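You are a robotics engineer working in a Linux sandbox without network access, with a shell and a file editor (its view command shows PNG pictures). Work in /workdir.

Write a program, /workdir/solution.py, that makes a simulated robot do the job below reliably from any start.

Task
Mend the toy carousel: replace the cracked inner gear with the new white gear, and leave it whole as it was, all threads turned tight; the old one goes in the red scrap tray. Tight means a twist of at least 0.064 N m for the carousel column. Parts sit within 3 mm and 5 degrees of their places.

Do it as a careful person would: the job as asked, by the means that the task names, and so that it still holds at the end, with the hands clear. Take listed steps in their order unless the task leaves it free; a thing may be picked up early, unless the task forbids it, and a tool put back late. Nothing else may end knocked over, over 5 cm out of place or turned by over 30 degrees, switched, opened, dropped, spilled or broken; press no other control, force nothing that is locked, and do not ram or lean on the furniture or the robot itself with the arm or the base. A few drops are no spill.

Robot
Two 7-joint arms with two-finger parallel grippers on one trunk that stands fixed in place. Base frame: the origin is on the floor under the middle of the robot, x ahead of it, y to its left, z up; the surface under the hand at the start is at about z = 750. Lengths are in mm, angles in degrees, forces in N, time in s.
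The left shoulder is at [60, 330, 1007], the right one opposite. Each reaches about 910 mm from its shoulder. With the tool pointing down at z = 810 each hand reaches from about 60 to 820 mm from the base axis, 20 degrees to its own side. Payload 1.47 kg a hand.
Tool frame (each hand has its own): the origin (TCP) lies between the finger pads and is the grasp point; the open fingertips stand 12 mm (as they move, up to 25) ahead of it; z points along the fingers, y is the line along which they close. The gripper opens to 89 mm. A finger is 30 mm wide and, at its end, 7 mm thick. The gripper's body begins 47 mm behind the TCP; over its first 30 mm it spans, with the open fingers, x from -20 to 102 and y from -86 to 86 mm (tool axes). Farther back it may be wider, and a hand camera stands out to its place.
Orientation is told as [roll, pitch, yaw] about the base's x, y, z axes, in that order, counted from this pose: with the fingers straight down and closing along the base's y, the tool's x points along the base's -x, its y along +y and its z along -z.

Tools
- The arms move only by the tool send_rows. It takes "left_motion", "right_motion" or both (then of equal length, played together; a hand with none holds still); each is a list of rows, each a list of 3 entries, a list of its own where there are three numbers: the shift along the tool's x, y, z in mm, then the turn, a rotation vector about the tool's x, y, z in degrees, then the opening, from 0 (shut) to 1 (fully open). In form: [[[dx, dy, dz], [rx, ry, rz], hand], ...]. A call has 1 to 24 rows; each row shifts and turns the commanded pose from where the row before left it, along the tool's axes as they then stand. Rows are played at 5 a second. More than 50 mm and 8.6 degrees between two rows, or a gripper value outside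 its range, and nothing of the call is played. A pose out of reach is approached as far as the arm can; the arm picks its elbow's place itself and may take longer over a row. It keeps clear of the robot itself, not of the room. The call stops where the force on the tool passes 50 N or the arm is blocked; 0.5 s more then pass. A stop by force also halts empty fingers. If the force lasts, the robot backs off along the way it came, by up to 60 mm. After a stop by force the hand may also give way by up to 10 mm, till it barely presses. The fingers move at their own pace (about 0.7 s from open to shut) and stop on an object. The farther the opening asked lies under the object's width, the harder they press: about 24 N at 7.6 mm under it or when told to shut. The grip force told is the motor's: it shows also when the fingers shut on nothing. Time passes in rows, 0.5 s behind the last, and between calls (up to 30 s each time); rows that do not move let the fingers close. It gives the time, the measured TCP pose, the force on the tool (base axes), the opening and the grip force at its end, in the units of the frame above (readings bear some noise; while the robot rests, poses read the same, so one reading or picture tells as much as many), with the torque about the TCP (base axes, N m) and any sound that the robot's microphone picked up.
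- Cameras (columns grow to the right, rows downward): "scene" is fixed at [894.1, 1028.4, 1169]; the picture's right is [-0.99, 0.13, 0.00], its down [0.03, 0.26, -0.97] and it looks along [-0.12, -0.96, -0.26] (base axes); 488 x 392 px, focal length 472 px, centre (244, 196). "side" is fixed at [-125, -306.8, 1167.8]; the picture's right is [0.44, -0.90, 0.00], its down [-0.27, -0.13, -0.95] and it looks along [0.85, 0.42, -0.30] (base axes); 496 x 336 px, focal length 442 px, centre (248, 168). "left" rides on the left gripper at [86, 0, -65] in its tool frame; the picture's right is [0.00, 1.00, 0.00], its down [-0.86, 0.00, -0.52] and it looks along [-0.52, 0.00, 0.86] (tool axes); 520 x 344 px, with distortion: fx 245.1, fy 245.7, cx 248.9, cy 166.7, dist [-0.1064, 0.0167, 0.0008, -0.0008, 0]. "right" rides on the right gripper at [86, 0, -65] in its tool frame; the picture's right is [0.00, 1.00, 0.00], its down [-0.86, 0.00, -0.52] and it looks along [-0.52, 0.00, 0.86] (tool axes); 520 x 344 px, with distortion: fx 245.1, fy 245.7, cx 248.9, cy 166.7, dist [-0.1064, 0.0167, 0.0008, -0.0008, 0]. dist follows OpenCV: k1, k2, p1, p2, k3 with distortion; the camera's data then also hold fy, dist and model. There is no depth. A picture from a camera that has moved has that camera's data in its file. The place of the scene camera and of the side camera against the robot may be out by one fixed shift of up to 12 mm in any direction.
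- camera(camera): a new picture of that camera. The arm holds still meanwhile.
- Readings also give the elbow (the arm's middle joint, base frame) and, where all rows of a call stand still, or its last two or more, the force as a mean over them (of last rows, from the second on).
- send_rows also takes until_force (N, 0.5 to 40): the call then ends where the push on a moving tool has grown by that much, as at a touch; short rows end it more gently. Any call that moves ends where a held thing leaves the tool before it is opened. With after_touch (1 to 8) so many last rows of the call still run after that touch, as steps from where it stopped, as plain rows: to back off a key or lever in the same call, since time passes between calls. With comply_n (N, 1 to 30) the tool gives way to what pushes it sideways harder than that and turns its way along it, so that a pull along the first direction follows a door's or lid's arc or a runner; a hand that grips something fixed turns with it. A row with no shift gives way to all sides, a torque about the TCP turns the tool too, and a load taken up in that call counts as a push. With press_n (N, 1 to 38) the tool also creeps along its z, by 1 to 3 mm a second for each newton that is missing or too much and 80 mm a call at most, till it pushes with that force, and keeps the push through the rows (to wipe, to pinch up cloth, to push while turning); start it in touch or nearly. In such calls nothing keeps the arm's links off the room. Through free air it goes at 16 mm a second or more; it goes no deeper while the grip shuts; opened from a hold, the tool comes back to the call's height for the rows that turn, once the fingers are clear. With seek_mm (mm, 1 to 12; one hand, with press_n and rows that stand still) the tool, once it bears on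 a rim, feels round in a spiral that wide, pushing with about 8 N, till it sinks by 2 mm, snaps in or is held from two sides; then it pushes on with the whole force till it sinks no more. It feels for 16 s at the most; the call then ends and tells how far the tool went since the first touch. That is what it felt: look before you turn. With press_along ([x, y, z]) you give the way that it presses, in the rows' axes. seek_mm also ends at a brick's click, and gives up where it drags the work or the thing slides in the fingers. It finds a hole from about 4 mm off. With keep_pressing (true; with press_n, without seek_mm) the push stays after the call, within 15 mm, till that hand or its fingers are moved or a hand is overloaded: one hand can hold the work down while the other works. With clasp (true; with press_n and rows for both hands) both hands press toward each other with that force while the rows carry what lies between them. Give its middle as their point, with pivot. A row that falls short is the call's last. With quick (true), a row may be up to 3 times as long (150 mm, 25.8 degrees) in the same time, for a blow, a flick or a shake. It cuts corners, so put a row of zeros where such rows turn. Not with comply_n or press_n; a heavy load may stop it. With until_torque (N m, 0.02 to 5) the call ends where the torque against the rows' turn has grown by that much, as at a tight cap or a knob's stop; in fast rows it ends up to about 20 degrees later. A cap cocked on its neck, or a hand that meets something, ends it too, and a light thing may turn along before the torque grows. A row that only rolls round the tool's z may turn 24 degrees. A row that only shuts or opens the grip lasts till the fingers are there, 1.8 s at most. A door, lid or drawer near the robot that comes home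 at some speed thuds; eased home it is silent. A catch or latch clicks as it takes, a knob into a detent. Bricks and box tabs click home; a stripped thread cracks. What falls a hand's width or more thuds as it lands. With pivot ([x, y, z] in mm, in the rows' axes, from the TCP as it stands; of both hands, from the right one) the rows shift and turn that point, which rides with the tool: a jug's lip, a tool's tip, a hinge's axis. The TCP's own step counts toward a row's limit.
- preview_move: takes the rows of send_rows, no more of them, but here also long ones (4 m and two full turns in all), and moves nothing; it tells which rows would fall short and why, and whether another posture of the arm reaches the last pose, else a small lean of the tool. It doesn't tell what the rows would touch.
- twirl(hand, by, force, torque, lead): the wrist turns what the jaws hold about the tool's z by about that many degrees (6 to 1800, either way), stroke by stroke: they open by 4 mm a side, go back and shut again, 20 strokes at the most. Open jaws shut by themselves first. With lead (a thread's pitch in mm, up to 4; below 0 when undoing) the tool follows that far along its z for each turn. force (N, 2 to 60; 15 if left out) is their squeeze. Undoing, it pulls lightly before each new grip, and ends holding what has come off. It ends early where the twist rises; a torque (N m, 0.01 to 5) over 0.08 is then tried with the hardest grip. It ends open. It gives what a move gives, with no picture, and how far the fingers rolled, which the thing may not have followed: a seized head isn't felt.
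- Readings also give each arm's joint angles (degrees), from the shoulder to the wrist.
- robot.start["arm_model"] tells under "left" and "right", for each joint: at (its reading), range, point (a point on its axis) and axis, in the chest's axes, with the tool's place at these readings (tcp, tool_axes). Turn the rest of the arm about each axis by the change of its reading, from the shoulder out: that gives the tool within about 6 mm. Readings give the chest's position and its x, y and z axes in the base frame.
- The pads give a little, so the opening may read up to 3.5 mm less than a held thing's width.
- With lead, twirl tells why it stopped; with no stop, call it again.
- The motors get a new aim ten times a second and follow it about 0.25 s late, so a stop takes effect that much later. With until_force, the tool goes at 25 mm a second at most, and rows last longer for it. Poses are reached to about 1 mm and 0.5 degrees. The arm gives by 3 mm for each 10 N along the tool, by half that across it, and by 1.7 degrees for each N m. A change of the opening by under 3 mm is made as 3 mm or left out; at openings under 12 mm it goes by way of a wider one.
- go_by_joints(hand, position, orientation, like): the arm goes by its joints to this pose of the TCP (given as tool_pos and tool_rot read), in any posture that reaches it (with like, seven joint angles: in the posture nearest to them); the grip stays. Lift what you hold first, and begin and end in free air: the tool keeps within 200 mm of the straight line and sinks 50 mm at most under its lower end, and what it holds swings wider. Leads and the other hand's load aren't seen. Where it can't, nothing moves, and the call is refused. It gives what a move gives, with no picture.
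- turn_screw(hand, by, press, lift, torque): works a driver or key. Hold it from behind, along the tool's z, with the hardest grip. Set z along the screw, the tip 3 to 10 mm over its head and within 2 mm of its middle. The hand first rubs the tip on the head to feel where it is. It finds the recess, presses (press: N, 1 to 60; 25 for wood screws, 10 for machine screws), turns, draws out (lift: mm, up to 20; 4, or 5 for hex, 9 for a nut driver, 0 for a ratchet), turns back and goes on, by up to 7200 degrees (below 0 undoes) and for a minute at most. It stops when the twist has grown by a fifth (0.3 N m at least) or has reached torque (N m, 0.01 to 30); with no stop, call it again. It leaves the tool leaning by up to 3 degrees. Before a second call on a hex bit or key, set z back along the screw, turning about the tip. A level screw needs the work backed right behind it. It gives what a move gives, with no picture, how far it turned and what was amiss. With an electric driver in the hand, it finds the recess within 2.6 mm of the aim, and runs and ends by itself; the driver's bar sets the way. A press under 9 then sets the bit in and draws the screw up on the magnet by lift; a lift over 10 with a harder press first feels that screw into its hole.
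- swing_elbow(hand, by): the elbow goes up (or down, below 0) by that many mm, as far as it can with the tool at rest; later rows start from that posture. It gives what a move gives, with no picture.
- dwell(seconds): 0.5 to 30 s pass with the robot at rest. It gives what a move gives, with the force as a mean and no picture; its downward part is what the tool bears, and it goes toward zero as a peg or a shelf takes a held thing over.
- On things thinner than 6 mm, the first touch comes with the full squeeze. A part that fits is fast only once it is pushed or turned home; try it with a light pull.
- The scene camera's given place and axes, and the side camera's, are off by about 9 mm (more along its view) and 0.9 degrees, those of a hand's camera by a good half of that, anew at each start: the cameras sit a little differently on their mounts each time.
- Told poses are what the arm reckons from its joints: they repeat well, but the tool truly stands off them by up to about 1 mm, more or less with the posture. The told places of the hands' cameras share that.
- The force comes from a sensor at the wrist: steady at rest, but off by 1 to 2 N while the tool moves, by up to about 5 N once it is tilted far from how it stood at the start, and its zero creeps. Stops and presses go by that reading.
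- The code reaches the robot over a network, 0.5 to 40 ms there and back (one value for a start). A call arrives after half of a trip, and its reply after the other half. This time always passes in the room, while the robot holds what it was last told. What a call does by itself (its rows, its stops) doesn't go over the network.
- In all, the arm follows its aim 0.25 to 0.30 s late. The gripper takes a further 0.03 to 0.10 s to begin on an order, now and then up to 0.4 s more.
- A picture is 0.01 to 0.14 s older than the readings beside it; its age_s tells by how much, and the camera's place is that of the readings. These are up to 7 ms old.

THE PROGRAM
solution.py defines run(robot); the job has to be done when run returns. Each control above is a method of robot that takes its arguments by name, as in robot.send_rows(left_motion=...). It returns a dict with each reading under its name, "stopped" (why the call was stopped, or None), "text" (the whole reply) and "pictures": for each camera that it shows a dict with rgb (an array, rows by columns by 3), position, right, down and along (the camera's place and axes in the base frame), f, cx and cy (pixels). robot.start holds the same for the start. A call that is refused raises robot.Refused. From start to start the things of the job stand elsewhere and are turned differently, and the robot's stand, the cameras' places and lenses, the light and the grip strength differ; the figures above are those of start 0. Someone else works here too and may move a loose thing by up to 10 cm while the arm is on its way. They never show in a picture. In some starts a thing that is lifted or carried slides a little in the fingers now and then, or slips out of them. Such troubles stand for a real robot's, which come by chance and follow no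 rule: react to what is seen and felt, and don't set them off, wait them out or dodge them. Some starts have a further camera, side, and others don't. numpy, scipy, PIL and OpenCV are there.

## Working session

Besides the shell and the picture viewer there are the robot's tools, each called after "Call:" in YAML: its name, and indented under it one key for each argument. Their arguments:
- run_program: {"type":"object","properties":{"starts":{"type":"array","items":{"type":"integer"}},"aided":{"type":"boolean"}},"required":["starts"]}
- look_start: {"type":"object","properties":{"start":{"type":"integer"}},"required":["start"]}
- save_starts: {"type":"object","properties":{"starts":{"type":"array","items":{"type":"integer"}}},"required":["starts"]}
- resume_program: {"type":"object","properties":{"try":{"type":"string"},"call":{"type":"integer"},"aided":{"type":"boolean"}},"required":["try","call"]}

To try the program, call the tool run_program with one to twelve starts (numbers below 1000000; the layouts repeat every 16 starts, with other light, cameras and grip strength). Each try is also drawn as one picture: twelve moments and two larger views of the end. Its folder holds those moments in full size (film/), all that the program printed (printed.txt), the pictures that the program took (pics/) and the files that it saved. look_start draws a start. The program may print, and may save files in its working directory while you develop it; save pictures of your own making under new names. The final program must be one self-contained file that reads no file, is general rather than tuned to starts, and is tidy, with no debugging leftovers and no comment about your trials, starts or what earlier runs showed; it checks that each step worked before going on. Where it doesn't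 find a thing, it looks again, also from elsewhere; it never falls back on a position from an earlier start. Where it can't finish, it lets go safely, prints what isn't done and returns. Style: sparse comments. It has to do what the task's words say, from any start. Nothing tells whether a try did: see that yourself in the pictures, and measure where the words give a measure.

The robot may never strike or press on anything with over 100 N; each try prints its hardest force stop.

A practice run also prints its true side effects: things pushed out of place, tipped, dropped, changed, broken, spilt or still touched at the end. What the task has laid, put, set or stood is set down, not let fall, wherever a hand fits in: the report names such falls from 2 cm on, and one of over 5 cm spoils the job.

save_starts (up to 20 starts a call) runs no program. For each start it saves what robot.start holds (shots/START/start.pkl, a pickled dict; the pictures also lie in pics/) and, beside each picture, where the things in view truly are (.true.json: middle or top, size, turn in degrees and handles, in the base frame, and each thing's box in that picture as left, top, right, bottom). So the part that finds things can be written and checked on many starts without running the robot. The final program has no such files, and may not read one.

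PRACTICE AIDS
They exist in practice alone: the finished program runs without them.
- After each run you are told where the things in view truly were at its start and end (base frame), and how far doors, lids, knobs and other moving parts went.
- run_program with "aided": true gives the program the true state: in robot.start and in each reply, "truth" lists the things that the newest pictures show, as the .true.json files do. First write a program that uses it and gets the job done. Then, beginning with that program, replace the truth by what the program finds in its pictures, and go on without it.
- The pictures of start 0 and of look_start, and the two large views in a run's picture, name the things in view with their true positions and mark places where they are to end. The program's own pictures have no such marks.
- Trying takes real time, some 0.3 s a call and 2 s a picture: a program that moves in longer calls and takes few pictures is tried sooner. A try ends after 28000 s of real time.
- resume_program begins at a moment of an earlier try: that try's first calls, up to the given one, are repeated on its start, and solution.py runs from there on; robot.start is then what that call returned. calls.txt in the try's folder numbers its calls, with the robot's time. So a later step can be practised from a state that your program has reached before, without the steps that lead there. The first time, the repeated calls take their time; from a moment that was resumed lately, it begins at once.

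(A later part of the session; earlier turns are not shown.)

Call:
run_program:
  starts: [187,188,189,190,191,192,193,194,195,196,197,198]
  aided: false

```text
start 187: the program ran to its end; ended at 759 s after 571 calls; force stops 0; side effects: none; picture: runs/060_start187/film.png
truly, at the start (base frame, mm): carousel base middle [574.0, 15.0, 804.0], turned 179.0 degrees; white gear middle [833.0, 119.0, 766.0], turned -132.0 degrees; carousel cover middle [574.0, 15.0, 799.0], turned 179.0 degrees; horse platform middle [574.0, 15.0, 855.0], turned 179.0 degrees; striped canopy middle [574.0, 15.0, 941.0], turned 179.0 degrees; carousel column middle [574.0, 15.0, 888.0], turned 179.0 degrees; scrap tray top [473.0, -240.0, 754.0], turned -131.0 degrees; red scrap tray middle [473.0, -240.0, 759.0], turned -131.0 degrees
truly, at the end (base frame, mm): carousel base middle [575.0, 17.0, 804.0], turned 164.0 degrees; white gear middle [540.0, 27.0, 782.0], turned -131.0 degrees; carousel cover middle [574.0, 18.0, 799.0], turned 164.0 degrees; horse platform middle [575.0, 17.0, 855.0], turned 175.0 degrees; striped canopy middle [575.0, 17.0, 941.0], turned 180.0 degrees; carousel column middle [575.0, 17.0, 889.0], turned -11.0 degrees; cracked inner gear middle [473.0, -239.0, 766.0], turned 126.0 degrees; scrap tray top [473.0, -240.0, 754.0], turned -131.0 degrees
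truly, parts that move: front wheels turns from 0 (shut) to 360 (open) degrees: 0 at the start, 0 to 0 on the way, 0 at the end; rear wheels turns from 0 (shut) to 360 (open) degrees: 0 at the start, 0 to 0 on the way, 0 at the end; drive stick turns from 0 (shut) to 25 (open) degrees: -0 at the start, -0 to -0 on the way, -0 at the end
the platform slipped out of the fingers; trying again
the column is tight at 0.11 N m

start 188: the program ran to its end; ended at 764 s after 575 calls; force stops 0; side effects: none; picture: runs/060_start188/film.png
truly, at the start (base frame, mm): carousel base middle [302.0, 600.0, 804.0], turned -87.0 degrees; white gear middle [380.0, 822.0, 766.0], turned -70.0 degrees; carousel cover middle [302.0, 600.0, 799.0], turned -87.0 degrees; horse platform middle [302.0, 600.0, 855.0], turned -87.0 degrees; striped canopy middle [302.0, 600.0, 941.0], turned -87.0 degrees; scrap tray top [420.0, 342.0, 754.0], turned -110.0 degrees; red scrap tray middle [420.0, 342.0, 759.0], turned -110.0 degrees
truly, at the end (base frame, mm): carousel base middle [302.0, 601.0, 804.0], turned -88.0 degrees; white gear middle [304.0, 565.0, 782.0], turned 10.0 degrees; carousel cover middle [302.0, 602.0, 799.0], turned -87.0 degrees; horse platform middle [303.0, 601.0, 855.0], turned -89.0 degrees; striped canopy middle [303.0, 600.0, 941.0], turned -87.0 degrees; cracked inner gear middle [420.0, 342.0, 766.0], turned -178.0 degrees; scrap tray top [420.0, 342.0, 754.0], turned -110.0 degrees; red scrap tray middle [420.0, 342.0, 759.0], turned -110.0 degrees
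truly, parts that move: drive stick turns from 0 (shut) to 25 (open) degrees: -0 at the start, -0 to -0 on the way, -0 at the end; front wheels turns from 0 (shut) to 360 (open) degrees: 0 at the start, 0 to 0 on the way, 0 at the end; blue pencil case lid turns from 0 (shut) to 115 (open) degrees: -0 at the start, -0 to -0 on the way, -0 at the end; rear wheels turns from 0 (shut) to 360 (open) degrees: 0 at the start, 0 to 0 on the way, 0 at the end
the drive wheel is no longer between the fingers; trying again
the column slipped out of the fingers; trying again
the column is tight at 0.11 N m

start 189: the program ran to its end; ended at 602 s after 498 calls; force stops 0; side effects: none; picture: runs/060_start189/film.png
truly, at the start (base frame, mm): carousel base middle [417.0, 387.0, 804.0], turned -143.0 degrees; white gear middle [477.0, 621.0, 766.0], turned -115.0 degrees; carousel cover middle [417.0, 387.0, 799.0], turned -143.0 degrees; horse platform middle [417.0, 387.0, 855.0], turned -143.0 degrees; striped canopy middle [417.0, 387.0, 941.0], turned -143.0 degrees; carousel column middle [417.0, 387.0, 888.0], turned -143.0 degrees; scrap tray top [534.0, 119.0, 754.0], turned -92.0 degrees; red scrap tray middle [534.0, 119.0, 759.0], turned -92.0 degrees; blue spares dish middle [477.0, 621.0, 759.0], turned -115.0 degrees; artificial plant middle [683.0, 484.0, 781.0], turned -129.0 degrees; plush flower middle [692.0, 351.0, 768.0]
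truly, at the end (base frame, mm): carousel base middle [420.0, 388.0, 804.0], turned -150.0 degrees; white gear middle [389.0, 370.0, 782.0], turned -78.0 degrees; carousel cover middle [420.0, 387.0, 799.0], turned -150.0 degrees; horse platform middle [420.0, 388.0, 855.0], turned -150.0 degrees; striped canopy middle [420.0, 388.0, 941.0], turned -142.0 degrees; carousel column middle [420.0, 388.0, 889.0], turned 81.0 degrees; cracked inner gear middle [534.0, 119.0, 766.0], turned 156.0 degrees; scrap tray top [534.0, 119.0, 754.0], turned -92.0 degrees; blue spares dish middle [477.0, 621.0, 759.0], turned -115.0 degrees
truly, parts that move: drive stick turns from 0 (shut) to 25 (open) degrees: -0 at the start, -0 to -0 on the way, -0 at the end; rear wheels turns from 0 (shut) to 360 (open) degrees: 0 at the start, 0 to 0 on the way, 0 at the end; front wheels turns from 0 (shut) to 360 (open) degrees: 0 at the start, 0 to 0 on the way, 0 at the end
the column is tight at 0.11 N m

start 190: the program ran to its end; ended at 630 s after 519 calls; force stops 0; side effects: none; picture: runs/060_start190/film.png
truly, at the start (base frame, mm): carousel base middle [628.0, 159.0, 804.0], turned -170.0 degrees; white gear middle [863.0, 266.0, 766.0], turned -157.0 degrees; carousel cover middle [628.0, 159.0, 799.0], turned -170.0 degrees; horse platform middle [628.0, 159.0, 855.0], turned -170.0 degrees; striped canopy middle [628.0, 159.0, 941.0], turned -170.0 degrees; carousel column middle [628.0, 159.0, 888.0], turned -170.0 degrees; scrap tray top [559.0, -46.0, 754.0], turned -107.0 degrees; red scrap tray middle [559.0, -46.0, 759.0], turned -107.0 degrees
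truly, at the end (base frame, mm): carousel base middle [627.0, 157.0, 804.0], turned -169.0 degrees; white gear middle [592.0, 150.0, 782.0], turned -75.0 degrees; carousel cover middle [627.0, 157.0, 799.0], turned -172.0 degrees; horse platform middle [628.0, 157.0, 855.0], turned -159.0 degrees; striped canopy middle [628.0, 157.0, 941.0], turned -170.0 degrees; carousel column middle [627.0, 157.0, 889.0], turned -5.0 degrees; cracked inner gear middle [558.0, -45.0, 766.0], turned 133.0 degrees; scrap tray top [559.0, -46.0, 754.0], turned -107.0 degrees
truly, parts that move: drive stick turns from 0 (shut) to 25 (open) degrees: -0 at the start, -0 to -0 on the way, -0 at the end; front wheels turns from 0 (shut) to 360 (open) degrees: 0 at the start, 0 to 0 on the way, 0 at the end; rear wheels turns from 0 (shut) to 360 (open) degrees: 0 at the start, 0 to 0 on the way, 0 at the end
the column is tight at 0.10 N m

start 191: the program ran to its end; ended at 650 s after 508 calls; force stops 0; side effects: none; picture: runs/060_start191/film.png
truly, at the start (base frame, mm): carousel base middle [468.0, 378.0, 804.0], turned -113.0 degrees; white gear middle [463.0, 651.0, 766.0], turned -92.0 degrees; carousel cover middle [468.0, 378.0, 799.0], turned -113.0 degrees; horse platform middle [468.0, 378.0, 855.0], turned -113.0 degrees; striped canopy middle [468.0, 378.0, 941.0], turned -113.0 degrees; carousel column middle [468.0, 378.0, 888.0], turned -113.0 degrees; scrap tray top [478.0, 125.0, 754.0], turned -87.0 degrees; red scrap tray middle [478.0, 125.0, 759.0], turned -87.0 degrees; blue spares dish middle [463.0, 651.0, 759.0], turned -92.0 degrees
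truly, at the end (base frame, mm): carousel base middle [469.0, 378.0, 804.0], turned -121.0 degrees; white gear middle [451.0, 347.0, 782.0], turned -71.0 degrees; carousel cover middle [469.0, 379.0, 799.0], turned -174.0 degrees; horse platform middle [469.0, 378.0, 855.0], turned -121.0 degrees; striped canopy middle [469.0, 378.0, 941.0], turned -111.0 degrees; carousel column middle [469.0, 378.0, 889.0], turned 60.0 degrees; cracked inner gear middle [475.0, 125.0, 766.0], turned 146.0 degrees; scrap tray top [478.0, 125.0, 754.0], turned -87.0 degrees; blue spares dish middle [463.0, 651.0, 759.0], turned -92.0 degrees
truly, parts that move: drive stick turns from 0 (shut) to 25 (open) degrees: -0 at the start, -0 to -0 on the way, -0 at the end; rear wheels turns from 0 (shut) to 360 (open) degrees: 0 at the start, 0 to 0 on the way, 0 at the end; front wheels turns from 0 (shut) to 360 (open) degrees: 0 at the start, 0 to 0 on the way, 0 at the end; pink box lid turns from 0 (shut) to 115 (open) degrees: -0 at the start, -0 to -0 on the way, -0 at the end; blue pencil case lid turns from 0 (shut) to 115 (open) degrees: -0 at the start, -0 to -0 on the way, -0 at the end
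the column is tight at 0.11 N m

start 192: the program ran to its end; ended at 722 s after 552 calls; force stops 0; side effects: none; picture: runs/060_start192/film.png
truly, at the start (base frame, mm): carousel base middle [592.0, 6.0, 804.0], turned -122.0 degrees; white gear middle [806.0, 197.0, 766.0], turned -134.0 degrees; carousel cover middle [592.0, 6.0, 799.0], turned -122.0 degrees; horse platform middle [592.0, 6.0, 855.0], turned -122.0 degrees; striped canopy middle [592.0, 6.0, 941.0], turned -122.0 degrees; carousel column middle [592.0, 6.0, 888.0], turned -122.0 degrees; scrap tray top [498.0, -185.0, 754.0], turned -160.0 degrees; red scrap tray middle [498.0, -185.0, 759.0], turned -160.0 degrees
truly, at the end (base frame, mm): carousel base middle [590.0, 4.0, 804.0], turned -122.0 degrees; white gear middle [571.0, -27.0, 782.0], turned -64.0 degrees; carousel cover middle [591.0, 4.0, 799.0], turned -126.0 degrees; horse platform middle [591.0, 4.0, 855.0], turned -112.0 degrees; striped canopy middle [590.0, 4.0, 941.0], turned -123.0 degrees; carousel column middle [590.0, 4.0, 889.0], turned 85.0 degrees; cracked inner gear middle [498.0, -186.0, 766.0], turned -60.0 degrees; scrap tray top [498.0, -185.0, 754.0], turned -160.0 degrees
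truly, parts that move: drive stick turns from 0 (shut) to 25 (open) degrees: -0 at the start, -0 to -0 on the way, -0 at the end; front wheels turns from 0 (shut) to 360 (open) degrees: 0 at the start, 0 to 0 on the way, 0 at the end; rear wheels turns from 0 (shut) to 360 (open) degrees: 0 at the start, 0 to 0 on the way, 0 at the end
the platform slipped out of the fingers; trying again
the column is tight at 0.10 N m

start 193: the program ran to its end; ended at 621 s after 506 calls; force stops 0; side effects: none; picture: runs/060_start193/film.png
truly, at the start (base frame, mm): carousel base middle [479.0, 370.0, 804.0], turned -72.0 degrees; white gear middle [476.0, 582.0, 766.0], turned -85.0 degrees; carousel cover middle [479.0, 370.0, 799.0], turned -72.0 degrees; horse platform middle [479.0, 370.0, 855.0], turned -72.0 degrees; striped canopy middle [479.0, 370.0, 941.0], turned -72.0 degrees; carousel column middle [479.0, 370.0, 888.0], turned -72.0 degrees; scrap tray top [532.0, 147.0, 754.0], turned -79.0 degrees
truly, at the end (base frame, mm): carousel base middle [479.0, 370.0, 804.0], turned -73.0 degrees; carousel cover middle [478.0, 370.0, 799.0], turned -72.0 degrees; horse platform middle [478.0, 370.0, 855.0], turned -72.0 degrees; striped canopy middle [478.0, 370.0, 941.0], turned -72.0 degrees; carousel column middle [479.0, 370.0, 889.0], turned 112.0 degrees; cracked inner gear middle [531.0, 147.0, 766.0], turned -22.0 degrees; scrap tray top [532.0, 147.0, 754.0], turned -79.0 degrees; blue spares dish middle [476.0, 582.0, 759.0], turned -85.0 degrees
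truly, parts that move: drive stick turns from 0 (shut) to 25 (open) degrees: -0 at the start, -0 to -0 on the way, -0 at the end; light button slides from 0 (shut) to 3 (open) mm: -0 at the start, -0 to -0 on the way, -0 at the end; rear wheels turns from 0 (shut) to 360 (open) degrees: 0 at the start, 0 to 0 on the way, 0 at the end; front wheels turns from 0 (shut) to 360 (open) degrees: 0 at the start, 0 to 0 on the way, 0 at the end
the column is tight at 0.11 N m

start 194: the program ran to its end; ended at 673 s after 535 calls; force stops 0; side effects: none; picture: runs/060_start194/film.png
truly, at the start (base frame, mm): carousel base middle [656.0, 107.0, 804.0], turned -131.0 degrees; white gear middle [874.0, 251.0, 766.0], turned -107.0 degrees; carousel cover middle [656.0, 107.0, 799.0], turned -131.0 degrees; horse platform middle [656.0, 107.0, 855.0], turned -131.0 degrees; striped canopy middle [656.0, 107.0, 941.0], turned -131.0 degrees; carousel column middle [656.0, 107.0, 888.0], turned -131.0 degrees; scrap tray top [608.0, -82.0, 754.0], turned -143.0 degrees; red scrap tray middle [608.0, -82.0, 759.0], turned -143.0 degrees
truly, at the end (base frame, mm): carousel base middle [656.0, 105.0, 804.0], turned -131.0 degrees; white gear middle [632.0, 78.0, 782.0], turned -55.0 degrees; carousel cover middle [657.0, 107.0, 799.0], turned -131.0 degrees; horse platform middle [657.0, 105.0, 855.0], turned -116.0 degrees; striped canopy middle [657.0, 106.0, 941.0], turned -131.0 degrees; carousel column middle [656.0, 105.0, 889.0], turned -82.0 degrees; cracked inner gear middle [607.0, -81.0, 766.0], turned 143.0 degrees; scrap tray top [608.0, -82.0, 754.0], turned -143.0 degrees
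truly, parts that move: drive stick turns from 0 (shut) to 25 (open) degrees: -0 at the start, -0 to -0 on the way, -0 at the end; rear wheels turns from 0 (shut) to 360 (open) degrees: 0 at the start, 0 to 0 on the way, 0 at the end; front wheels turns from 0 (shut) to 360 (open) degrees: 0 at the start, 0 to 0 on the way, 0 at the end
the column is tight at 0.11 N m

start 195: the program ran to its end; ended at 686 s after 519 calls; force stops 0; side effects: none; picture: runs/060_start195/film.png
truly, at the start (base frame, mm): carousel base middle [665.0, 94.0, 804.0], turned -154.0 degrees; white gear middle [824.0, 240.0, 766.0], turned -150.0 degrees; carousel cover middle [665.0, 94.0, 799.0], turned -154.0 degrees; horse platform middle [665.0, 94.0, 855.0], turned -154.0 degrees; striped canopy middle [665.0, 94.0, 941.0], turned -154.0 degrees; carousel column middle [665.0, 94.0, 888.0], turned -154.0 degrees; scrap tray top [500.0, -36.0, 754.0], turned -141.0 degrees; red scrap tray middle [500.0, -36.0, 759.0], turned -141.0 degrees
truly, at the end (base frame, mm): carousel base middle [666.0, 93.0, 804.0], turned -155.0 degrees; white gear middle [633.0, 78.0, 782.0], turned -96.0 degrees; carousel cover middle [666.0, 93.0, 799.0], turned -150.0 degrees; horse platform middle [666.0, 93.0, 855.0], turned -156.0 degrees; striped canopy middle [665.0, 93.0, 941.0], turned -154.0 degrees; carousel column middle [666.0, 93.0, 889.0], turned 14.0 degrees; cracked inner gear middle [499.0, -35.0, 766.0], turned 140.0 degrees; scrap tray top [500.0, -36.0, 754.0], turned -141.0 degrees
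truly, parts that move: drive stick turns from 0 (shut) to 25 (open) degrees: -0 at the start, -0 to -0 on the way, -0 at the end; rear wheels turns from 0 (shut) to 360 (open) degrees: 0 at the start, 0 to 0 on the way, 0 at the end; front wheels turns from 0 (shut) to 360 (open) degrees: 0 at the start, 0 to 0 on the way, 0 at the end
the column is tight at 0.10 N m

start 196: the program ran to its end; ended at 761 s after 544 calls; force stops 0; side effects: none; picture: runs/060_start196/film.png
truly, at the start (base frame, mm): carousel base middle [642.0, -142.0, 804.0], turned -139.0 degrees; white gear middle [819.0, 165.0, 766.0], turned -159.0 degrees; carousel cover middle [642.0, -142.0, 799.0], turned -139.0 degrees; horse platform middle [642.0, -142.0, 855.0], turned -139.0 degrees; striped canopy middle [642.0, -142.0, 941.0], turned -139.0 degrees; carousel column middle [642.0, -142.0, 888.0], turned -139.0 degrees; scrap tray top [485.0, -232.0, 754.0], turned -125.0 degrees; red scrap tray middle [485.0, -232.0, 759.0], turned -125.0 degrees
truly, at the end (base frame, mm): carousel base middle [644.0, -143.0, 804.0], turned -160.0 degrees; white gear middle [609.0, -155.0, 782.0], turned 179.0 degrees; blue drive wheel middle [644.0, -143.0, 797.0], turned -161.0 degrees; carousel cover middle [643.0, -144.0, 799.0], turned -160.0 degrees; horse platform middle [644.0, -142.0, 855.0], turned -162.0 degrees; striped canopy middle [644.0, -143.0, 941.0], turned -140.0 degrees; carousel column middle [644.0, -143.0, 889.0], turned 78.0 degrees; cracked inner gear middle [485.0, -231.0, 766.0], turned -167.0 degrees; scrap tray top [485.0, -232.0, 754.0], turned -125.0 degrees
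truly, parts that move: rear wheels turns from 0 (shut) to 360 (open) degrees: 0 at the start, 0 to 0 on the way, 0 at the end; drive stick turns from 0 (shut) to 25 (open) degrees: -0 at the start, -0 to -0 on the way, -0 at the end; front wheels turns from 0 (shut) to 360 (open) degrees: 0 at the start, 0 to 0 on the way, 0 at the end; light button slides from 0 (shut) to 3 (open) mm: -0 at the start, -0 to -0 on the way, -0 at the end; blue pencil case lid turns from 0 (shut) to 115 (open) degrees: -0 at the start, -0 to -0 on the way, -0 at the end
the column is tight at 0.11 N m

start 197: the program ran to its end; ended at 594 s after 482 calls; force stops 0; side effects: none; picture: runs/060_start197/film.png
truly, at the start (base frame, mm): carousel base middle [647.0, 126.0, 804.0], turned -132.0 degrees; white gear middle [759.0, 356.0, 766.0], turned -75.0 degrees; carousel cover middle [647.0, 126.0, 799.0], turned -132.0 degrees; horse platform middle [647.0, 126.0, 855.0], turned -132.0 degrees; striped canopy middle [647.0, 126.0, 941.0], turned -132.0 degrees; carousel column middle [647.0, 126.0, 888.0], turned -132.0 degrees; scrap tray top [697.0, -118.0, 754.0], turned -51.0 degrees; red scrap tray middle [697.0, -118.0, 759.0], turned -51.0 degrees
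truly, at the end (base frame, mm): carousel base middle [646.0, 125.0, 804.0], turned -131.0 degrees; carousel cover middle [645.0, 126.0, 799.0], turned -132.0 degrees; horse platform middle [645.0, 126.0, 855.0], turned -130.0 degrees; striped canopy middle [646.0, 125.0, 941.0], turned -132.0 degrees; carousel column middle [646.0, 125.0, 889.0], turned 52.0 degrees; cracked inner gear middle [692.0, -112.0, 766.0], turned 145.0 degrees; scrap tray top [697.0, -118.0, 754.0], turned -51.0 degrees
truly, parts that move: drive stick turns from 0 (shut) to 25 (open) degrees: -0 at the start, -0 to -0 on the way, -0 at the end; rear wheels turns from 0 (shut) to 360 (open) degrees: 0 at the start, 0 to 0 on the way, 0 at the end
the column is tight at 0.11 N m

start 198: the program ran to its end; ended at 717 s after 557 calls; force stops 0; side effects: none; picture: runs/060_start198/film.png
truly, at the start (base frame, mm): carousel base middle [631.0, -63.0, 804.0], turned -92.0 degrees; white gear middle [821.0, 85.0, 766.0], turned -148.0 degrees; carousel cover middle [631.0, -63.0, 799.0], turned -92.0 degrees; horse platform middle [631.0, -63.0, 855.0], turned -92.0 degrees; striped canopy middle [631.0, -63.0, 941.0], turned -92.0 degrees; carousel column middle [631.0, -63.0, 888.0], turned -92.0 degrees; scrap tray top [568.0, -263.0, 754.0], turned -139.0 degrees; red scrap tray middle [568.0, -263.0, 759.0], turned -139.0 degrees
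truly, at the end (base frame, mm): carousel base middle [631.0, -62.0, 804.0], turned -90.0 degrees; white gear middle [631.0, -98.0, 782.0], turned -54.0 degrees; carousel cover middle [631.0, -61.0, 799.0], turned -91.0 degrees; horse platform middle [632.0, -62.0, 855.0], turned -91.0 degrees; striped canopy middle [631.0, -62.0, 941.0], turned -93.0 degrees; carousel column middle [631.0, -62.0, 889.0], turned 51.0 degrees; cracked inner gear middle [568.0, -263.0, 766.0], turned -173.0 degrees; scrap tray top [568.0, -263.0, 754.0], turned -139.0 degrees
truly, parts that move: drive stick turns from 0 (shut) to 25 (open) degrees: -0 at the start, -0 to -0 on the way, -0 at the end; rear wheels turns from 0 (shut) to 360 (open) degrees: 0 at the start, 0 to 0 on the way, 0 at the end; front wheels turns from 0 (shut) to 360 (open) degrees: 0 at the start, 0 to 0 on the way, 0 at the end; pink box lid turns from 0 (shut) to 115 (open) degrees: -0 at the start, -0 to -0 on the way, -0 at the end; blue pencil case lid turns from 0 (shut) to 115 (open) degrees: -0 at the start, -0 to -0 on the way, -0 at the end; light button slides from 0 (shut) to 3 (open) mm: -0 at the start, -0 to -0 on the way, -0 at the end
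the column is tight at 0.11 N m
```

View /workdir/runs/060_start196/film.png

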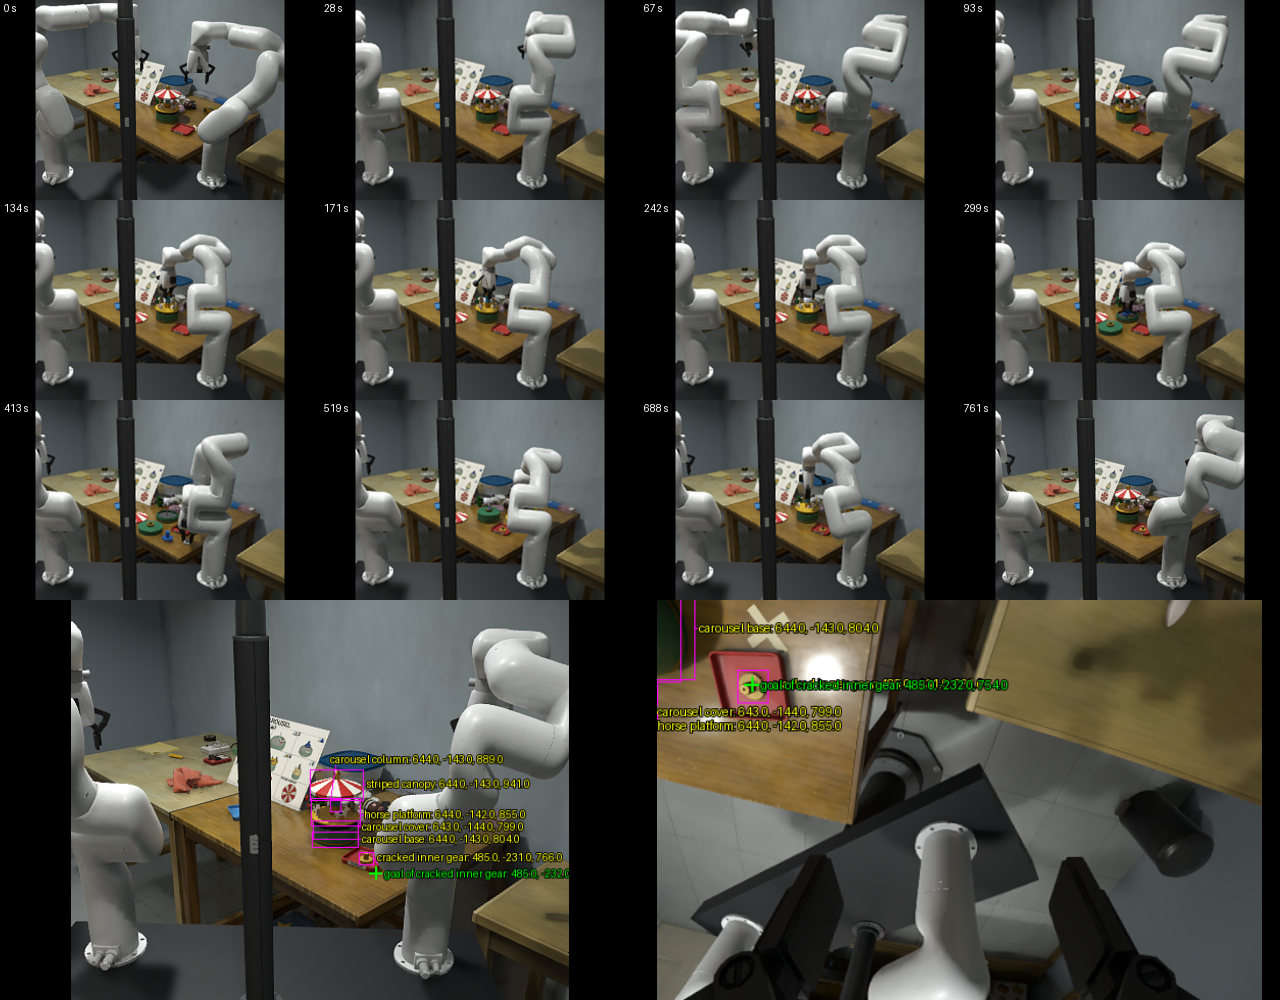

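```bash
cd /workdir && sed -n 620,1180p solution.py
```

```text
        for cells, holes in self.patches(paint, TABLE + 12, 4):
            middle, sides, yaw = cv2.minAreaRect(np.float32(cells))
            short, long = np.sort(sides) + self.STEP
            flaw = abs(short - 102) + abs(long - 112) + 150 * abs(0.95 - len(cells) * self.STEP ** 2 / (short * long))
            flaw += max(0, norm(middle - self.centre) - 350) / 5 + 30 * (loaded and holes < 40)
            if flaw < 70:
                found.append((flaw, np.array(middle), yaw))
        return [place for _, *place in sorted(found, key=lambda f: f[0])]


# ---------------------------------------------------------------- an arm

class Mishap(Exception):
    """A step went wrong in a way that a new attempt can mend."""


class Arm:
    """One arm. Its tool is set by a yaw and a tilt; a tilt points the fingers toward the camera's side."""
    STRETCH = 643.0
    TWIST = 110.0
    CAMERA = np.array([86.0, 0, -65])

    def __init__(self, robot, name, readings):
        self.robot, self.name, self.readings = robot, name, readings
        self.side = 1 if name == "left" else -1
        self.shoulder = np.add(readings["chest position"], robot.start["arm_model"][name]["point"][0])
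        self.mount, self.gains = np.zeros(6), np.ones(3)
        self.asked = self.opening
        self.posture = self.read("joint angles")[:6].tolist() + [0.0]
        self.sync()

    def read(self, what):
        return np.array(self.readings[f"{self.name}_{what}"], float)

    @property
    def tcp(self):
        return self.read("tool_pos")

    @property
    def axes(self):
        return tool_axes(*self.read("tool_rot"))

    @property
    def opening(self):
        return float(self.read("grip_width"))

    @property
    def flipped(self):
        """Whether the wrist is bent the other way, as a steep tilt can leave it."""
        return self.read("joint angles")[5] * self.posture[5] < 0

    def call(self, control, **arguments):
        reply = getattr(self.robot, control)(**arguments)
        self.readings.update(reply)
        return reply

    def sync(self):
        """Take the measured pose as the one from which the next rows start."""
        self.aim, self.aim_axes = self.tcp, self.axes
        _, self.tilt, yaw = self.read("tool_rot")
        wound = self.outward(self.aim) + self.side * self.read("joint angles")[6]
        self.yaw = wound + wrap(yaw - wound)

    def outward(self, xy):
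        """The yaw that has the camera away from the shoulder and the wrist in the middle of its range."""
        return bearing(xy[..., :2] - self.shoulder[:2]) + 180

    def radius(self, xy):
        return norm(xy[..., :2] - self.shoulder[:2])

    def spare(self, tcp, yaw, tilt):
        """How much farther the arm could stretch at this pose."""
        fingers = tool_axes(0, tilt, yaw)[:, 2]
        flange = tcp - 247 * fingers - self.shoulder
        along = flange @ fingers
        return self.STRETCH - np.hypot(along, np.sqrt(norm(flange) ** 2 - along ** 2) - 76)

    def cramped(self, xy, tilt):
        """By how much this place is too near the shoulder for a tilted hand."""
        return np.maximum(280 + 4 * max(tilt, 0) - self.radius(xy), 0)

    def least_tilt(self, tcp, yaw):
        return next((tilt for tilt in range(0, 50, 5) if self.spare(tcp, yaw, tilt) > 0), 50)

    def nearest(self, tcp, yaw, tilt):
        """This place, drawn toward the shoulder until it is within reach."""
        inward = at(heading(self.outward(tcp)), 0)
        for _ in range(8):
            tcp = tcp + inward * max(0, -self.spare(tcp, yaw, tilt))
        return tcp

    def send(self, rows, **options):
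        rows = [[list(map(float, shift)), list(map(float, turn)), float(np.clip(self.asked / FULL_OPEN, 0, 1))]
                for shift, turn in rows]
        for first in range(0, len(rows), 24):
            reply = self.call("send_rows", **{f"{self.name}_motion": rows[first:first + 24]}, **options)
            if reply["stopped"]:
                break
        return reply["stopped"]

    def move(self, tcp, yaw=None, tilt=None, step=40, **options):
        """Go in a straight line; gives the reason if it was stopped."""
        yaw = self.yaw if yaw is None else yaw
        tilt = self.tilt if tilt is None else tilt
        count = int(np.ceil(max(1, norm(tcp - self.aim) / step, np.hypot(yaw - self.yaw, tilt - self.tilt) / 7.5)))
        rows, place, axes = [], self.aim, self.aim_axes
        for share in np.arange(1, count + 1) / count:
            next_yaw, next_tilt = self.yaw + share * (yaw - self.yaw), self.tilt + share * (tilt - self.tilt)
            next_place, next_axes = self.aim + share * (tcp - self.aim), tool_axes(0, next_tilt, next_yaw)
            if share < 1 and step > 20:
                next_place = self.nearest(next_place, next_yaw, next_tilt)
            pieces = int(norm(next_place - place) // 49.5) + 1
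            rows += [((next_place - place) @ axes / pieces, (0, 0, 0))] * (pieces - 1)
            rows.append(((next_place - place) @ axes / pieces,
                         Rotation.from_matrix(axes.T @ next_axes).as_rotvec(degrees=True)))
            place, axes = next_place, next_axes
        stopped = self.send(rows, **options)
        if stopped or norm(self.tcp - tcp) > 4:
            self.sync()
            self.tilt = tilt if abs(self.tilt - tilt) < 1.5 else self.tilt
        else:
            drift = Rotation.from_matrix(axes.T @ self.axes).as_rotvec()
            self.aim, self.aim_axes = tcp + 0.3 * (self.tcp - tcp), axes @ Rotation.from_rotvec(0.3 * drift).as_matrix()
            self.yaw, self.tilt = yaw, tilt
        return stopped

    def roll(self, by, rate=22, **options):
        """Turn about the fingers' own axis, counterclockwise as seen from above."""
        count = int(np.ceil(abs(by) / rate))
        stopped = self.send([((0, 0, 0), (0, 0, -by / count))] * count, **options)
        if stopped or options:
            tilt = self.tilt
            self.sync()
            self.tilt = tilt
        else:
            self.aim_axes = self.aim_axes @ Rotation.from_euler("z", -by, degrees=True).as_matrix()
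            self.yaw += by
        return stopped

    def rest(self, rows=1, **options):
        return self.send([((0, 0, 0), (0, 0, 0))] * rows, **options)

    def twist(self):
        """The torque about the fingers' axis that resists a clockwise turn."""
        return -self.read("ft_torque") @ self.axes[:, 2]

    def grip(self, opening):
        self.asked = opening
        self.rest()

    def look(self):
        self.rest()
        picture = self.call("camera", camera=self.name)["pictures"][self.name]
        # placed by the tool's reading, so that seeing and moving share one frame
        view = View({**picture, "position": self.tcp + self.axes @ self.CAMERA}, self.mount, self.gains)
        view.hide_fingers(self.tcp, self.axes, self.opening)
        return view


def hand_hull(opening):
    """Points on the outside of the hand, in the tool's axes."""
    side = opening / 2
    points = [(x, sign * y, z) for sign in (-1, 1)
              for half, y, z in ((15, side + 8, 24), (15, side + 14, 0), (20, side + 22, -20), (22, side + 45, -47),
                                 (40, 60, -75), (40, 30, -75)) for x in (-half, 0, half)]
    points += [(x, y, -47) for x in (65, 102) for y in (-25, 0, 25)]
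    return np.vstack([points] + [circle(48, z, np.arange(0, 360, 30.0)) for z in (-100, -130, -165, -200)]
                     + [circle(55, -247, np.arange(0, 360, 30.0)) - (76, 0, 0)])


# ---------------------------------------------------------------- the job

TRAY, DISH = (Part(name, tuple(Ring(paint, 27, 0, 18, x=x, y=y) for x in (-30, 0, 30) for y in (-30, 0, 30)))
              for name, paint in (("scrap tray", "red"), ("spares dish", "blue")))
TRAY_FLOOR = 4.0
OUTER_PARTS = (CANOPY, COLUMN, PLATFORM, COVER, WHEEL)
GEARS = (OLD_GEAR, NEW_GEAR)
UPRIGHT_REACH = 708.0
STEEPEST = 65  # the most tilt that keeps the hand off the table
THREAD_START = 101.3
THREAD_TURN = 1440.0
SLIDE = 24.0  # how far a load may slide down in the fingers and still be held
MISFIT = 4.5  # a part that stands this much too high is not on its seat
TIGHT = 0.064
TURNS = (0, -20, 20, -45, 45, -90, 90)
# the room that the hand needs around a small part
ELBOW_ROOM = {COLUMN: 32, WHEEL: 34, NEW_GEAR: 32, BASE: 80}


@dataclass
class Load:
    """A held part: its foot and axes in the tool's axes, the tilt for setting it down and its lean at that tilt."""
    part: Part
    foot: np.ndarray
    axes: np.ndarray
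    tilt: float
    slant: float
    drop: float = 0.0


class Job:
    def __init__(self, robot):
        readings = dict(robot.start)
        self.arms = [Arm(robot, name, readings) for name in ("left", "right")]
        self.start_views = [View(picture) for picture in robot.start["pictures"].values()]
        self.arm = self.main = self.fetcher = self.arms[0]
        self.table = TABLE
        self.pose = {}
        self.built = [BASE, OLD_GEAR, WHEEL, COVER, PLATFORM, COLUMN, CANOPY]
        self.load = None
        self.idle_force = 0.0
        self.map = None
        self.home = None
        self.blocked = []
        self.bumps = []
        self.lost = None
        self.undone = 0.0
        self.gear_tilt = 0
        self.plan = {}
        self.old_yaw = {}
        self.pin = np.array([PIN_RADIUS, 0, 0])
        self.steps = ([("take off", self.remove, part) for part in OUTER_PARTS] + [("scrap", self.scrap, OLD_GEAR)]
                      + [("fit", self.fit, part) for part in (NEW_GEAR,) + OUTER_PARTS[::-1]])

    # ------------------------------------------------------------ moving about

    def stow(self, arm):
        place = at(arm.shoulder[:2] + 300 * heading(30 * arm.side), 1120)
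        arm.move(arm.nearest(at(arm.aim, max(arm.aim[2], 1040)), arm.yaw, arm.tilt))
        arm.asked = FULL_OPEN
        arm.move(place, arm.outward(place), 0)
        if arm.flipped:
            arm.call("go_by_joints", hand=arm.name, position=place.tolist(),
                     orientation=[0.0, 0.0, float(wrap(arm.outward(place)))], like=arm.posture)
            arm.sync()

    def use(self, arm):
        if arm is not self.arm:
            self.stow(self.arm)
            self.arm = arm

    def obstacles(self, but=()):
        """Middle, radius and top of all that is known to stand on the table."""
        held = self.load.part if self.load else None
        things = [(placed(np.array([ring.x, ring.y, 0]), pose)[:2], ring.outer, pose[2] + ring.high)
                  for part, pose in self.pose.items() if part not in (*but, held) for ring in part.shape]
        if PLATFORM in self.pose and PLATFORM not in (*but, held):
            things.append((self.pose[PLATFORM][:2], HORSE_RADIUS + 8, self.pose[PLATFORM][2] + HORSE_HEIGHT))
        things += [(xy, 0, self.table + 100) for xy in (self.map.clutter[::5] if self.map else ())]
        return (np.array(column) for column in zip(*things))

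    def clearance(self, tcp, yaw, tilt, part, opening=None):
        hull = hand_hull(opening or part.width + 20) @ tool_axes(0, tilt, yaw).T + tcp
        xy, radius, top = self.obstacles(but=(part, TRAY, DISH))
        return np.maximum(norm(hull[:, None, :2] - xy) - radius, hull[:, 2:] - top).min()

    def cruise_height(self, start, end):
        """The lowest height for the TCP at which hand and load pass over everything on the way."""
        way = np.linspace(start[:2], end[:2], 30)
        xy, radius, top = self.obstacles()
        gap = norm(xy[:, None] - way).min(1) - radius
        hang, wide = 34, 0
        if self.load:
            part = self.load.part
            hang, wide = part.grip + SLIDE + part.radius * heading(lean(self.load_pose()))[1], part.radius + 12
        return max(top[gap < wide].max(initial=self.table + 10) + hang, top[gap < 70].max(initial=0) + 34,
                   top[gap < 130].max(initial=0) - 20)

    def go(self, tcp, yaw=None, tilt=None, step=40):
        stopped = self.arm.move(tcp, yaw, tilt, step)
        self.check_load()
        if stopped or norm(self.arm.tcp - tcp) > 12:
            raise Mishap(f"the hand did not get where it was sent ({stopped or 'out of reach'})")

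    def travel(self, tcp, yaw, tilt):
        """Up, across and down to this pose, or as near to it as the arm reaches."""
        arm = self.arm
        tcp = arm.nearest(tcp, yaw, tilt)
        height = max(self.cruise_height(arm.aim, tcp), tcp[2])
        # the wrist cannot tilt inward while it is high up
        first_tilt, last_tilt = max(arm.tilt, 0), max(tilt, 0)
        if height > arm.aim[2] + 1:
            self.go(arm.nearest(at(arm.aim, height), arm.yaw, first_tilt), tilt=first_tilt)
        if abs(yaw - arm.yaw) > 70 and abs(arm.tilt) < 1 and not self.load:
            arm.roll(np.clip(yaw - arm.outward(tcp), -Arm.TWIST, Arm.TWIST) + arm.outward(arm.aim) - arm.yaw + 0.01)
        self.go(arm.nearest(at(tcp, height), yaw, last_tilt), yaw, last_tilt, 30 if self.load else 45)
        if height > tcp[2] + 1 or tilt < 0:
            self.go(tcp, tilt=tilt, step=25)

    def lower(self, z, step=3):
        """Down until something is touched; tells whether it was."""
        stopped = self.arm.move(at(self.arm.aim, z), step=step, until_force=3)
        self.check_load()
        return bool(stopped)

    def settle(self, point, goal, tilt):
        """Bring this point of the tool over the goal, by the measured pose."""
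        arm = self.arm
        for _ in range(3):
            if norm((arm.tcp + arm.axes @ point)[:2] - goal[:2]) < 0.35:
                break
            yaw = arm.yaw
            arm.sync()
            self.go(at(goal[:2] - (tool_axes(0, tilt, yaw) @ point)[:2], arm.tcp[2]), yaw, tilt)

    # ------------------------------------------------------------ getting to know the place

    def overlook(self, xy, z=1150):
        """Look straight down on a place from high up."""
        arm = self.arm
        place = at(arm.shoulder[:2] - heading(arm.outward(xy)) * np.clip(arm.radius(xy) - 40, 380, 640), z)
        if self.pose:
            self.travel(place, arm.outward(place), 31)
        else:
            self.go(place, arm.outward(place), 31)
        return self.look()

    def look(self):
        view = self.arm.look()
        self.check_load()
        if self.load:
            self.measure_slide(view)
            view.hide_part(self.load.part, self.load_pose())
        return view

    def sweep(self, xy, offsets=(0, -250, 250)):
        arm = self.arm
        radius = np.clip(arm.radius(xy), 460, 640)
        for turn in np.degrees(np.divide(offsets, radius)):
            yield self.overlook(arm.shoulder[:2] - radius * heading(arm.outward(xy) + turn))

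    def find_carousel(self):
        guess, strength = find_canopy(self.start_views)
        for arm in self.arms:
            self.stow(arm)
        places = [guess] * int(strength > 0.2) + [np.array([550.0, y]) for y in (150, 500, -200, -500)]
        for place in places:
            self.use(min(self.arms, key=lambda arm: arm.radius(place)))
            view = self.overlook(place)
            pose, score = spot(view, CANOPY.shape, upright(find_canopy([view])[0], TABLE + CANOPY.seat), 24, LOOSE)
            if score > 0.5:
                self.pose[CANOPY] = upright(pose, TABLE + CANOPY.seat, pose[3])
                self.main = min(self.arms, key=lambda arm: arm.radius(pose))
                return
        raise Stuck("the carousel was not found")

    def calibrate(self, arm):
        """Look at the canopy from all sides to learn how this hand's camera sits; gives the views."""
        self.use(arm)
        for _ in range(3):
            xy, views, poses = self.pose[CANOPY][:2], [], []
            for view in self.calibration_views(xy):
                pose, score = spot(view, CANOPY.shape, self.pose[CANOPY], 120 if not views else 24, LOOSE)
                views.append(view)
                poses.append(pose if score > 0.5 else None)
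                if score > 0.5:
                    self.pose[CANOPY] = upright(pose, self.pose[CANOPY][2], pose[3])
            good = [(view, pose) for view, pose in zip(views, poses) if pose is not None]
            if len(good) < 5 or poses[-1] is None:
                pose, score = spot(self.overlook(xy), CANOPY.shape, self.pose[CANOPY], 200)
                if score > 0.5:
                    self.pose[CANOPY] = pose
                continue
            mount, pose, error = calibrate(*zip(*good))
            if error < 0.6:
                arm.mount, arm.gains = mount, white_balance([view for view, _ in good], pose)
                for view in views:
                    view.aim(arm.mount).tint(arm.gains)
                return views, pose
        raise Stuck("the hand camera could not be calibrated")

    def calibration_views(self, xy):
        arm = self.arm
        yield from self.sweep(xy)
        for twist, tilt, z in ((-100, 0, 1020), (0, 30, 1030), (100, 0, 1020), (0, 0, 1012)):
            xy = self.pose[CANOPY][:2]
            yaw = arm.outward(xy) + twist
            self.travel(at(xy, z), yaw, tilt)
            yield self.look()

    def survey(self):
        self.find_carousel()
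        views, pose = self.calibrate(self.main)
        self.table = pose[2] - CANOPY.seat
        for part in self.built:
            self.pose[part] = upright(pose, self.table + part.seat, pose[3])
        for view in views:
            view.hide(np.vstack([circle(r, self.table + z, np.arange(0, 360, 10.0))
                                 for r, z in ((73, 0), (83, 75), (83, 172), (14, 225))]) + at(pose, 0))
        table_map = TableMap(views, pose[:2])
        for tray, paint in ((TRAY, "red"), (DISH, "blue")):
            self.find_tray(tray, paint, views)
        self.pose[NEW_GEAR] = upright(self.pose[DISH], self.table + TRAY_FLOOR)
        table_map.measure([(self.pose[part][:2], 90) for part in (BASE, TRAY, DISH)])
        self.map = table_map
        helper = min(self.arms, key=lambda arm: arm.radius(self.pose[DISH]))
        self.fetcher = self.main
        if helper is not self.main and self.main.radius(self.pose[DISH]) > 800:
            self.calibrate(helper)
            self.fetcher = helper
            self.use(self.main)
            self.pose[CANOPY] = upright(pose, self.table + CANOPY.seat, pose[3])
        self.choose_spot(CANOPY)

    def find_tray(self, tray, paint, views):
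        centre = self.pose[BASE][:2]
        for place in (None, *(centre + 300 * heading(self.arm.outward(centre) + turn) for turn in (90, 180, 270, 0))):
            if place is not None:
                views = [self.overlook(place)]
            found = TableMap(views, centre).trays(paint, loaded=tray is DISH)
            if found:
                self.pose[tray] = upright(found[0][0], self.table, found[0][1])
                return
        raise Stuck(f"the {tray.name} was not found")

    # ------------------------------------------------------------ finding parts

    def guide(self):
        """The topmost part that is centred on the spindle."""
        return [part for part in self.built if part not in GEARS][-1]

    def shape_of(self, part):
        if part in self.built and part in (COLUMN, WHEEL):
            under = PLATFORM if part is COLUMN else BASE
            return part.shape + lifted(under, under.seat - part.seat)
        return part.shape

    def slack(self, part, pose):
        return LOOSE if part.wide and tipped(pose) and part not in self.built else STANDING

    def see(self, view, part, radius, least=0.25):
        """Find the part in this view near its last known place, and note where it is."""
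        if part in GEARS and part in self.built:
            if not self.see(view, BASE, radius):
                return False
            pose, score = spot(view, part.shape, self.pose[part], 2)
            if score > 0.3 and norm(pose[:2] - self.pose[part][:2]) < 2.5:
                self.pose[part] = pose
            return True
        pose, score = spot(view, self.shape_of(part), self.pose[part], radius, self.slack(part, self.pose[part]))
        if score < least:
            return False
        if part is BASE and not self.load:
            pose = self.with_base_yaw(view, pose)
        if part is PLATFORM or part is COLUMN and part in self.built:
            yaw, plain = horse_yaw(view, upright(pose, pose[2] - (part.seat - PLATFORM.seat)))
            turned = wrap(yaw - self.pose[PLATFORM][3], 90)
            if plain > 0.05 and (part in self.built or abs(turned) > 14):
                self.pose[PLATFORM][3] += turned
                pose[3] = self.pose[part][3]
        self.note(part, pose)
        return True

    def with_base_yaw(self, view, pose):
        """The base's yaw is the bearing of the gear's pin; the motor's pinion beside it shows it."""
        shape = (MOTOR,) + (lifted(OLD_GEAR, OLD_GEAR.seat, PIN_RADIUS) if OLD_GEAR in self.built else ())
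        tops = np.vstack([circle(0.6 * ring.outer, ring.high, np.arange(0, 360, 30.0)) + (ring.x, ring.y, 0)
                          for ring in shape if ring.paint == "tan"])
        tan, scores = view.paint("tan") * view.clear, []
        for yaw in np.arange(0, 360, 2.5):
            turned = upright(pose, pose[2], yaw)
            edges = likeness(view, outline_in(view, shape, turned), turned, np.zeros((1, 2)), 2.0)[0]
            scores.append(edges + view.sample(tan, view.project(placed(tops, turned))).mean() / 2)
        if max(scores) < 0.6:
            return pose
        return refine(view, BASE.shape + shape, upright(pose, pose[2], 2.5 * np.argmax(scores)))[0]

    def note(self, part, pose):
        self.pose[part] = pose
        if part in self.built and not tipped(pose):
            for other in self.built:
                self.pose[other][:2] = pose[:2]
                if other in GEARS:
                    self.pose[other][:2] = placed(self.pin, upright(pose, 0, self.pose[BASE][3]))[:2]

    def guesses(self, part, xy):
        """The poses that the part may have with its middle over this place."""
        if part in self.built:
            return [upright(xy, *self.pose[part][2:4])]
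        in_tray = any(norm(xy[:2] - self.pose[tray][:2]) < 45 for tray in (TRAY, DISH))
        level = self.table + TRAY_FLOOR * in_tray
        return [upright(xy, level, self.pose[part][3])] + part.fallen(xy, level)

    def likeliest(self, view, part, xy):
        """The pose, standing or fallen, that best fits a loose part near this place."""
        fits = [spot(view, part.shape, guess, 24, self.slack(part, guess)) for guess in self.guesses(part, xy)]
        pose, score = max(fits, key=lambda fit: fit[1])
        return pose if score > fits[0][1] + 0.1 * part.wide else fits[0][0]

    def inspect(self, part, turn=0):
        """Measure a part from close above its supposed place; tells whether it is there."""
        loose = part not in self.built
        for _ in range(4):
            known = part.middle(self.pose[part])
            height = self.table + 170 if loose and part.wide else self.pose[part][2] + 130
            tcp, yaw = at(known, height), self.arm.outward(known) + turn
            while self.clearance(tcp, yaw, self.arm.least_tilt(tcp, yaw), part, FULL_OPEN) < 5:
                tcp[2] += 15
            self.travel(tcp, yaw, self.arm.least_tilt(tcp, yaw))
            view = self.look()
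            if loose:
                self.pose[part] = self.likeliest(view, part, known)
            if not self.see(view, part, 24, least=0.3):
                return False
            if norm(part.middle(self.pose[part]) - known) < 20:
                return True
        return False

    def sightings(self, view, part, last, others):
        """The places where a view from high up seems to show the part, the likeliest first."""
        for other in others:
            view.hide_part(other, self.pose[other])
        if part is COLUMN and part not in self.built:  # from afar its gold passes for wood
            yield from TableMap([view], last, 240).columns()
            return
        shape, (standing, *fallen) = self.shape_of(part), self.guesses(part, last)
        for guesses in ([standing], fallen[::2]):
            fits = [fit for guess in guesses for fit in matches(view, shape, guess, 250, self.slack(part, guess))]
            yield from (part.middle(pose)[:2] for pose, score in sorted(fits, key=lambda fit: -fit[1]) if score > 0.3)

    def search(self, part):
        """Look for a missing part: at its last place, then wherever a view from high up shows something like it."""
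        target = self.guide() if part in self.built else part
        last = self.pose[target].copy()
        others = [other for other in self.pose
                  if other is not target and not (target in self.built and other in self.built)
                  and not (target in GEARS and other in (TRAY, DISH))]
        taken = [(self.pose[other][:2], other.radius + 6) for other in others]
        self.arm.asked = FULL_OPEN
        views = self.sweep(last[:2], (0, -250, 250, -125, 125))
        for places in chain([[last[:2]]], (self.sightings(view, target, last[:2], others) for view in views)):
            fresh = (xy for xy in places if self.map.is_open(xy) and all(norm(xy - p) > r for p, r in taken))
            for xy in islice(fresh, 3):
                for turn in (0, 40):
                    self.note(target, self.guesses(target, xy)[0])
                    if self.inspect(target, turn):
                        return
                taken.append((xy, 15))
        self.note(target, last)
        raise Stuck(f"the {part.name} was not found")

    def visit(self, part):
        if not self.inspect(part):
            self.search(part)

    def recover(self, part):
        """Find out where a part has got to that left the fingers: onto its seat or onto the table."""
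        self.lost = part
        if part in self.built:
            self.built.remove(part)
        seat = upright(self.seat_of(part), self.table + part.seat, self.pose[part][3])
        if norm(self.pose[part][:2] - seat[:2]) < 60:
            above = max(part.entry + part.height, BASE.height) + 40
            self.travel(at(seat, self.table + above), self.arm.outward(seat), 0)
            view, most = self.look(), part.entry - part.seat
            high, score = height_over(view, part.shape, seat, most)
            pose = seat + (0, 0, high * (high > MISFIT), 0, 0, 0)
            askew, better = askew_over(view, part.shape, seat, most)
            if tipped(askew) and better > score + 0.12:
                pose, score = askew, better
            if score > 0.4:
```

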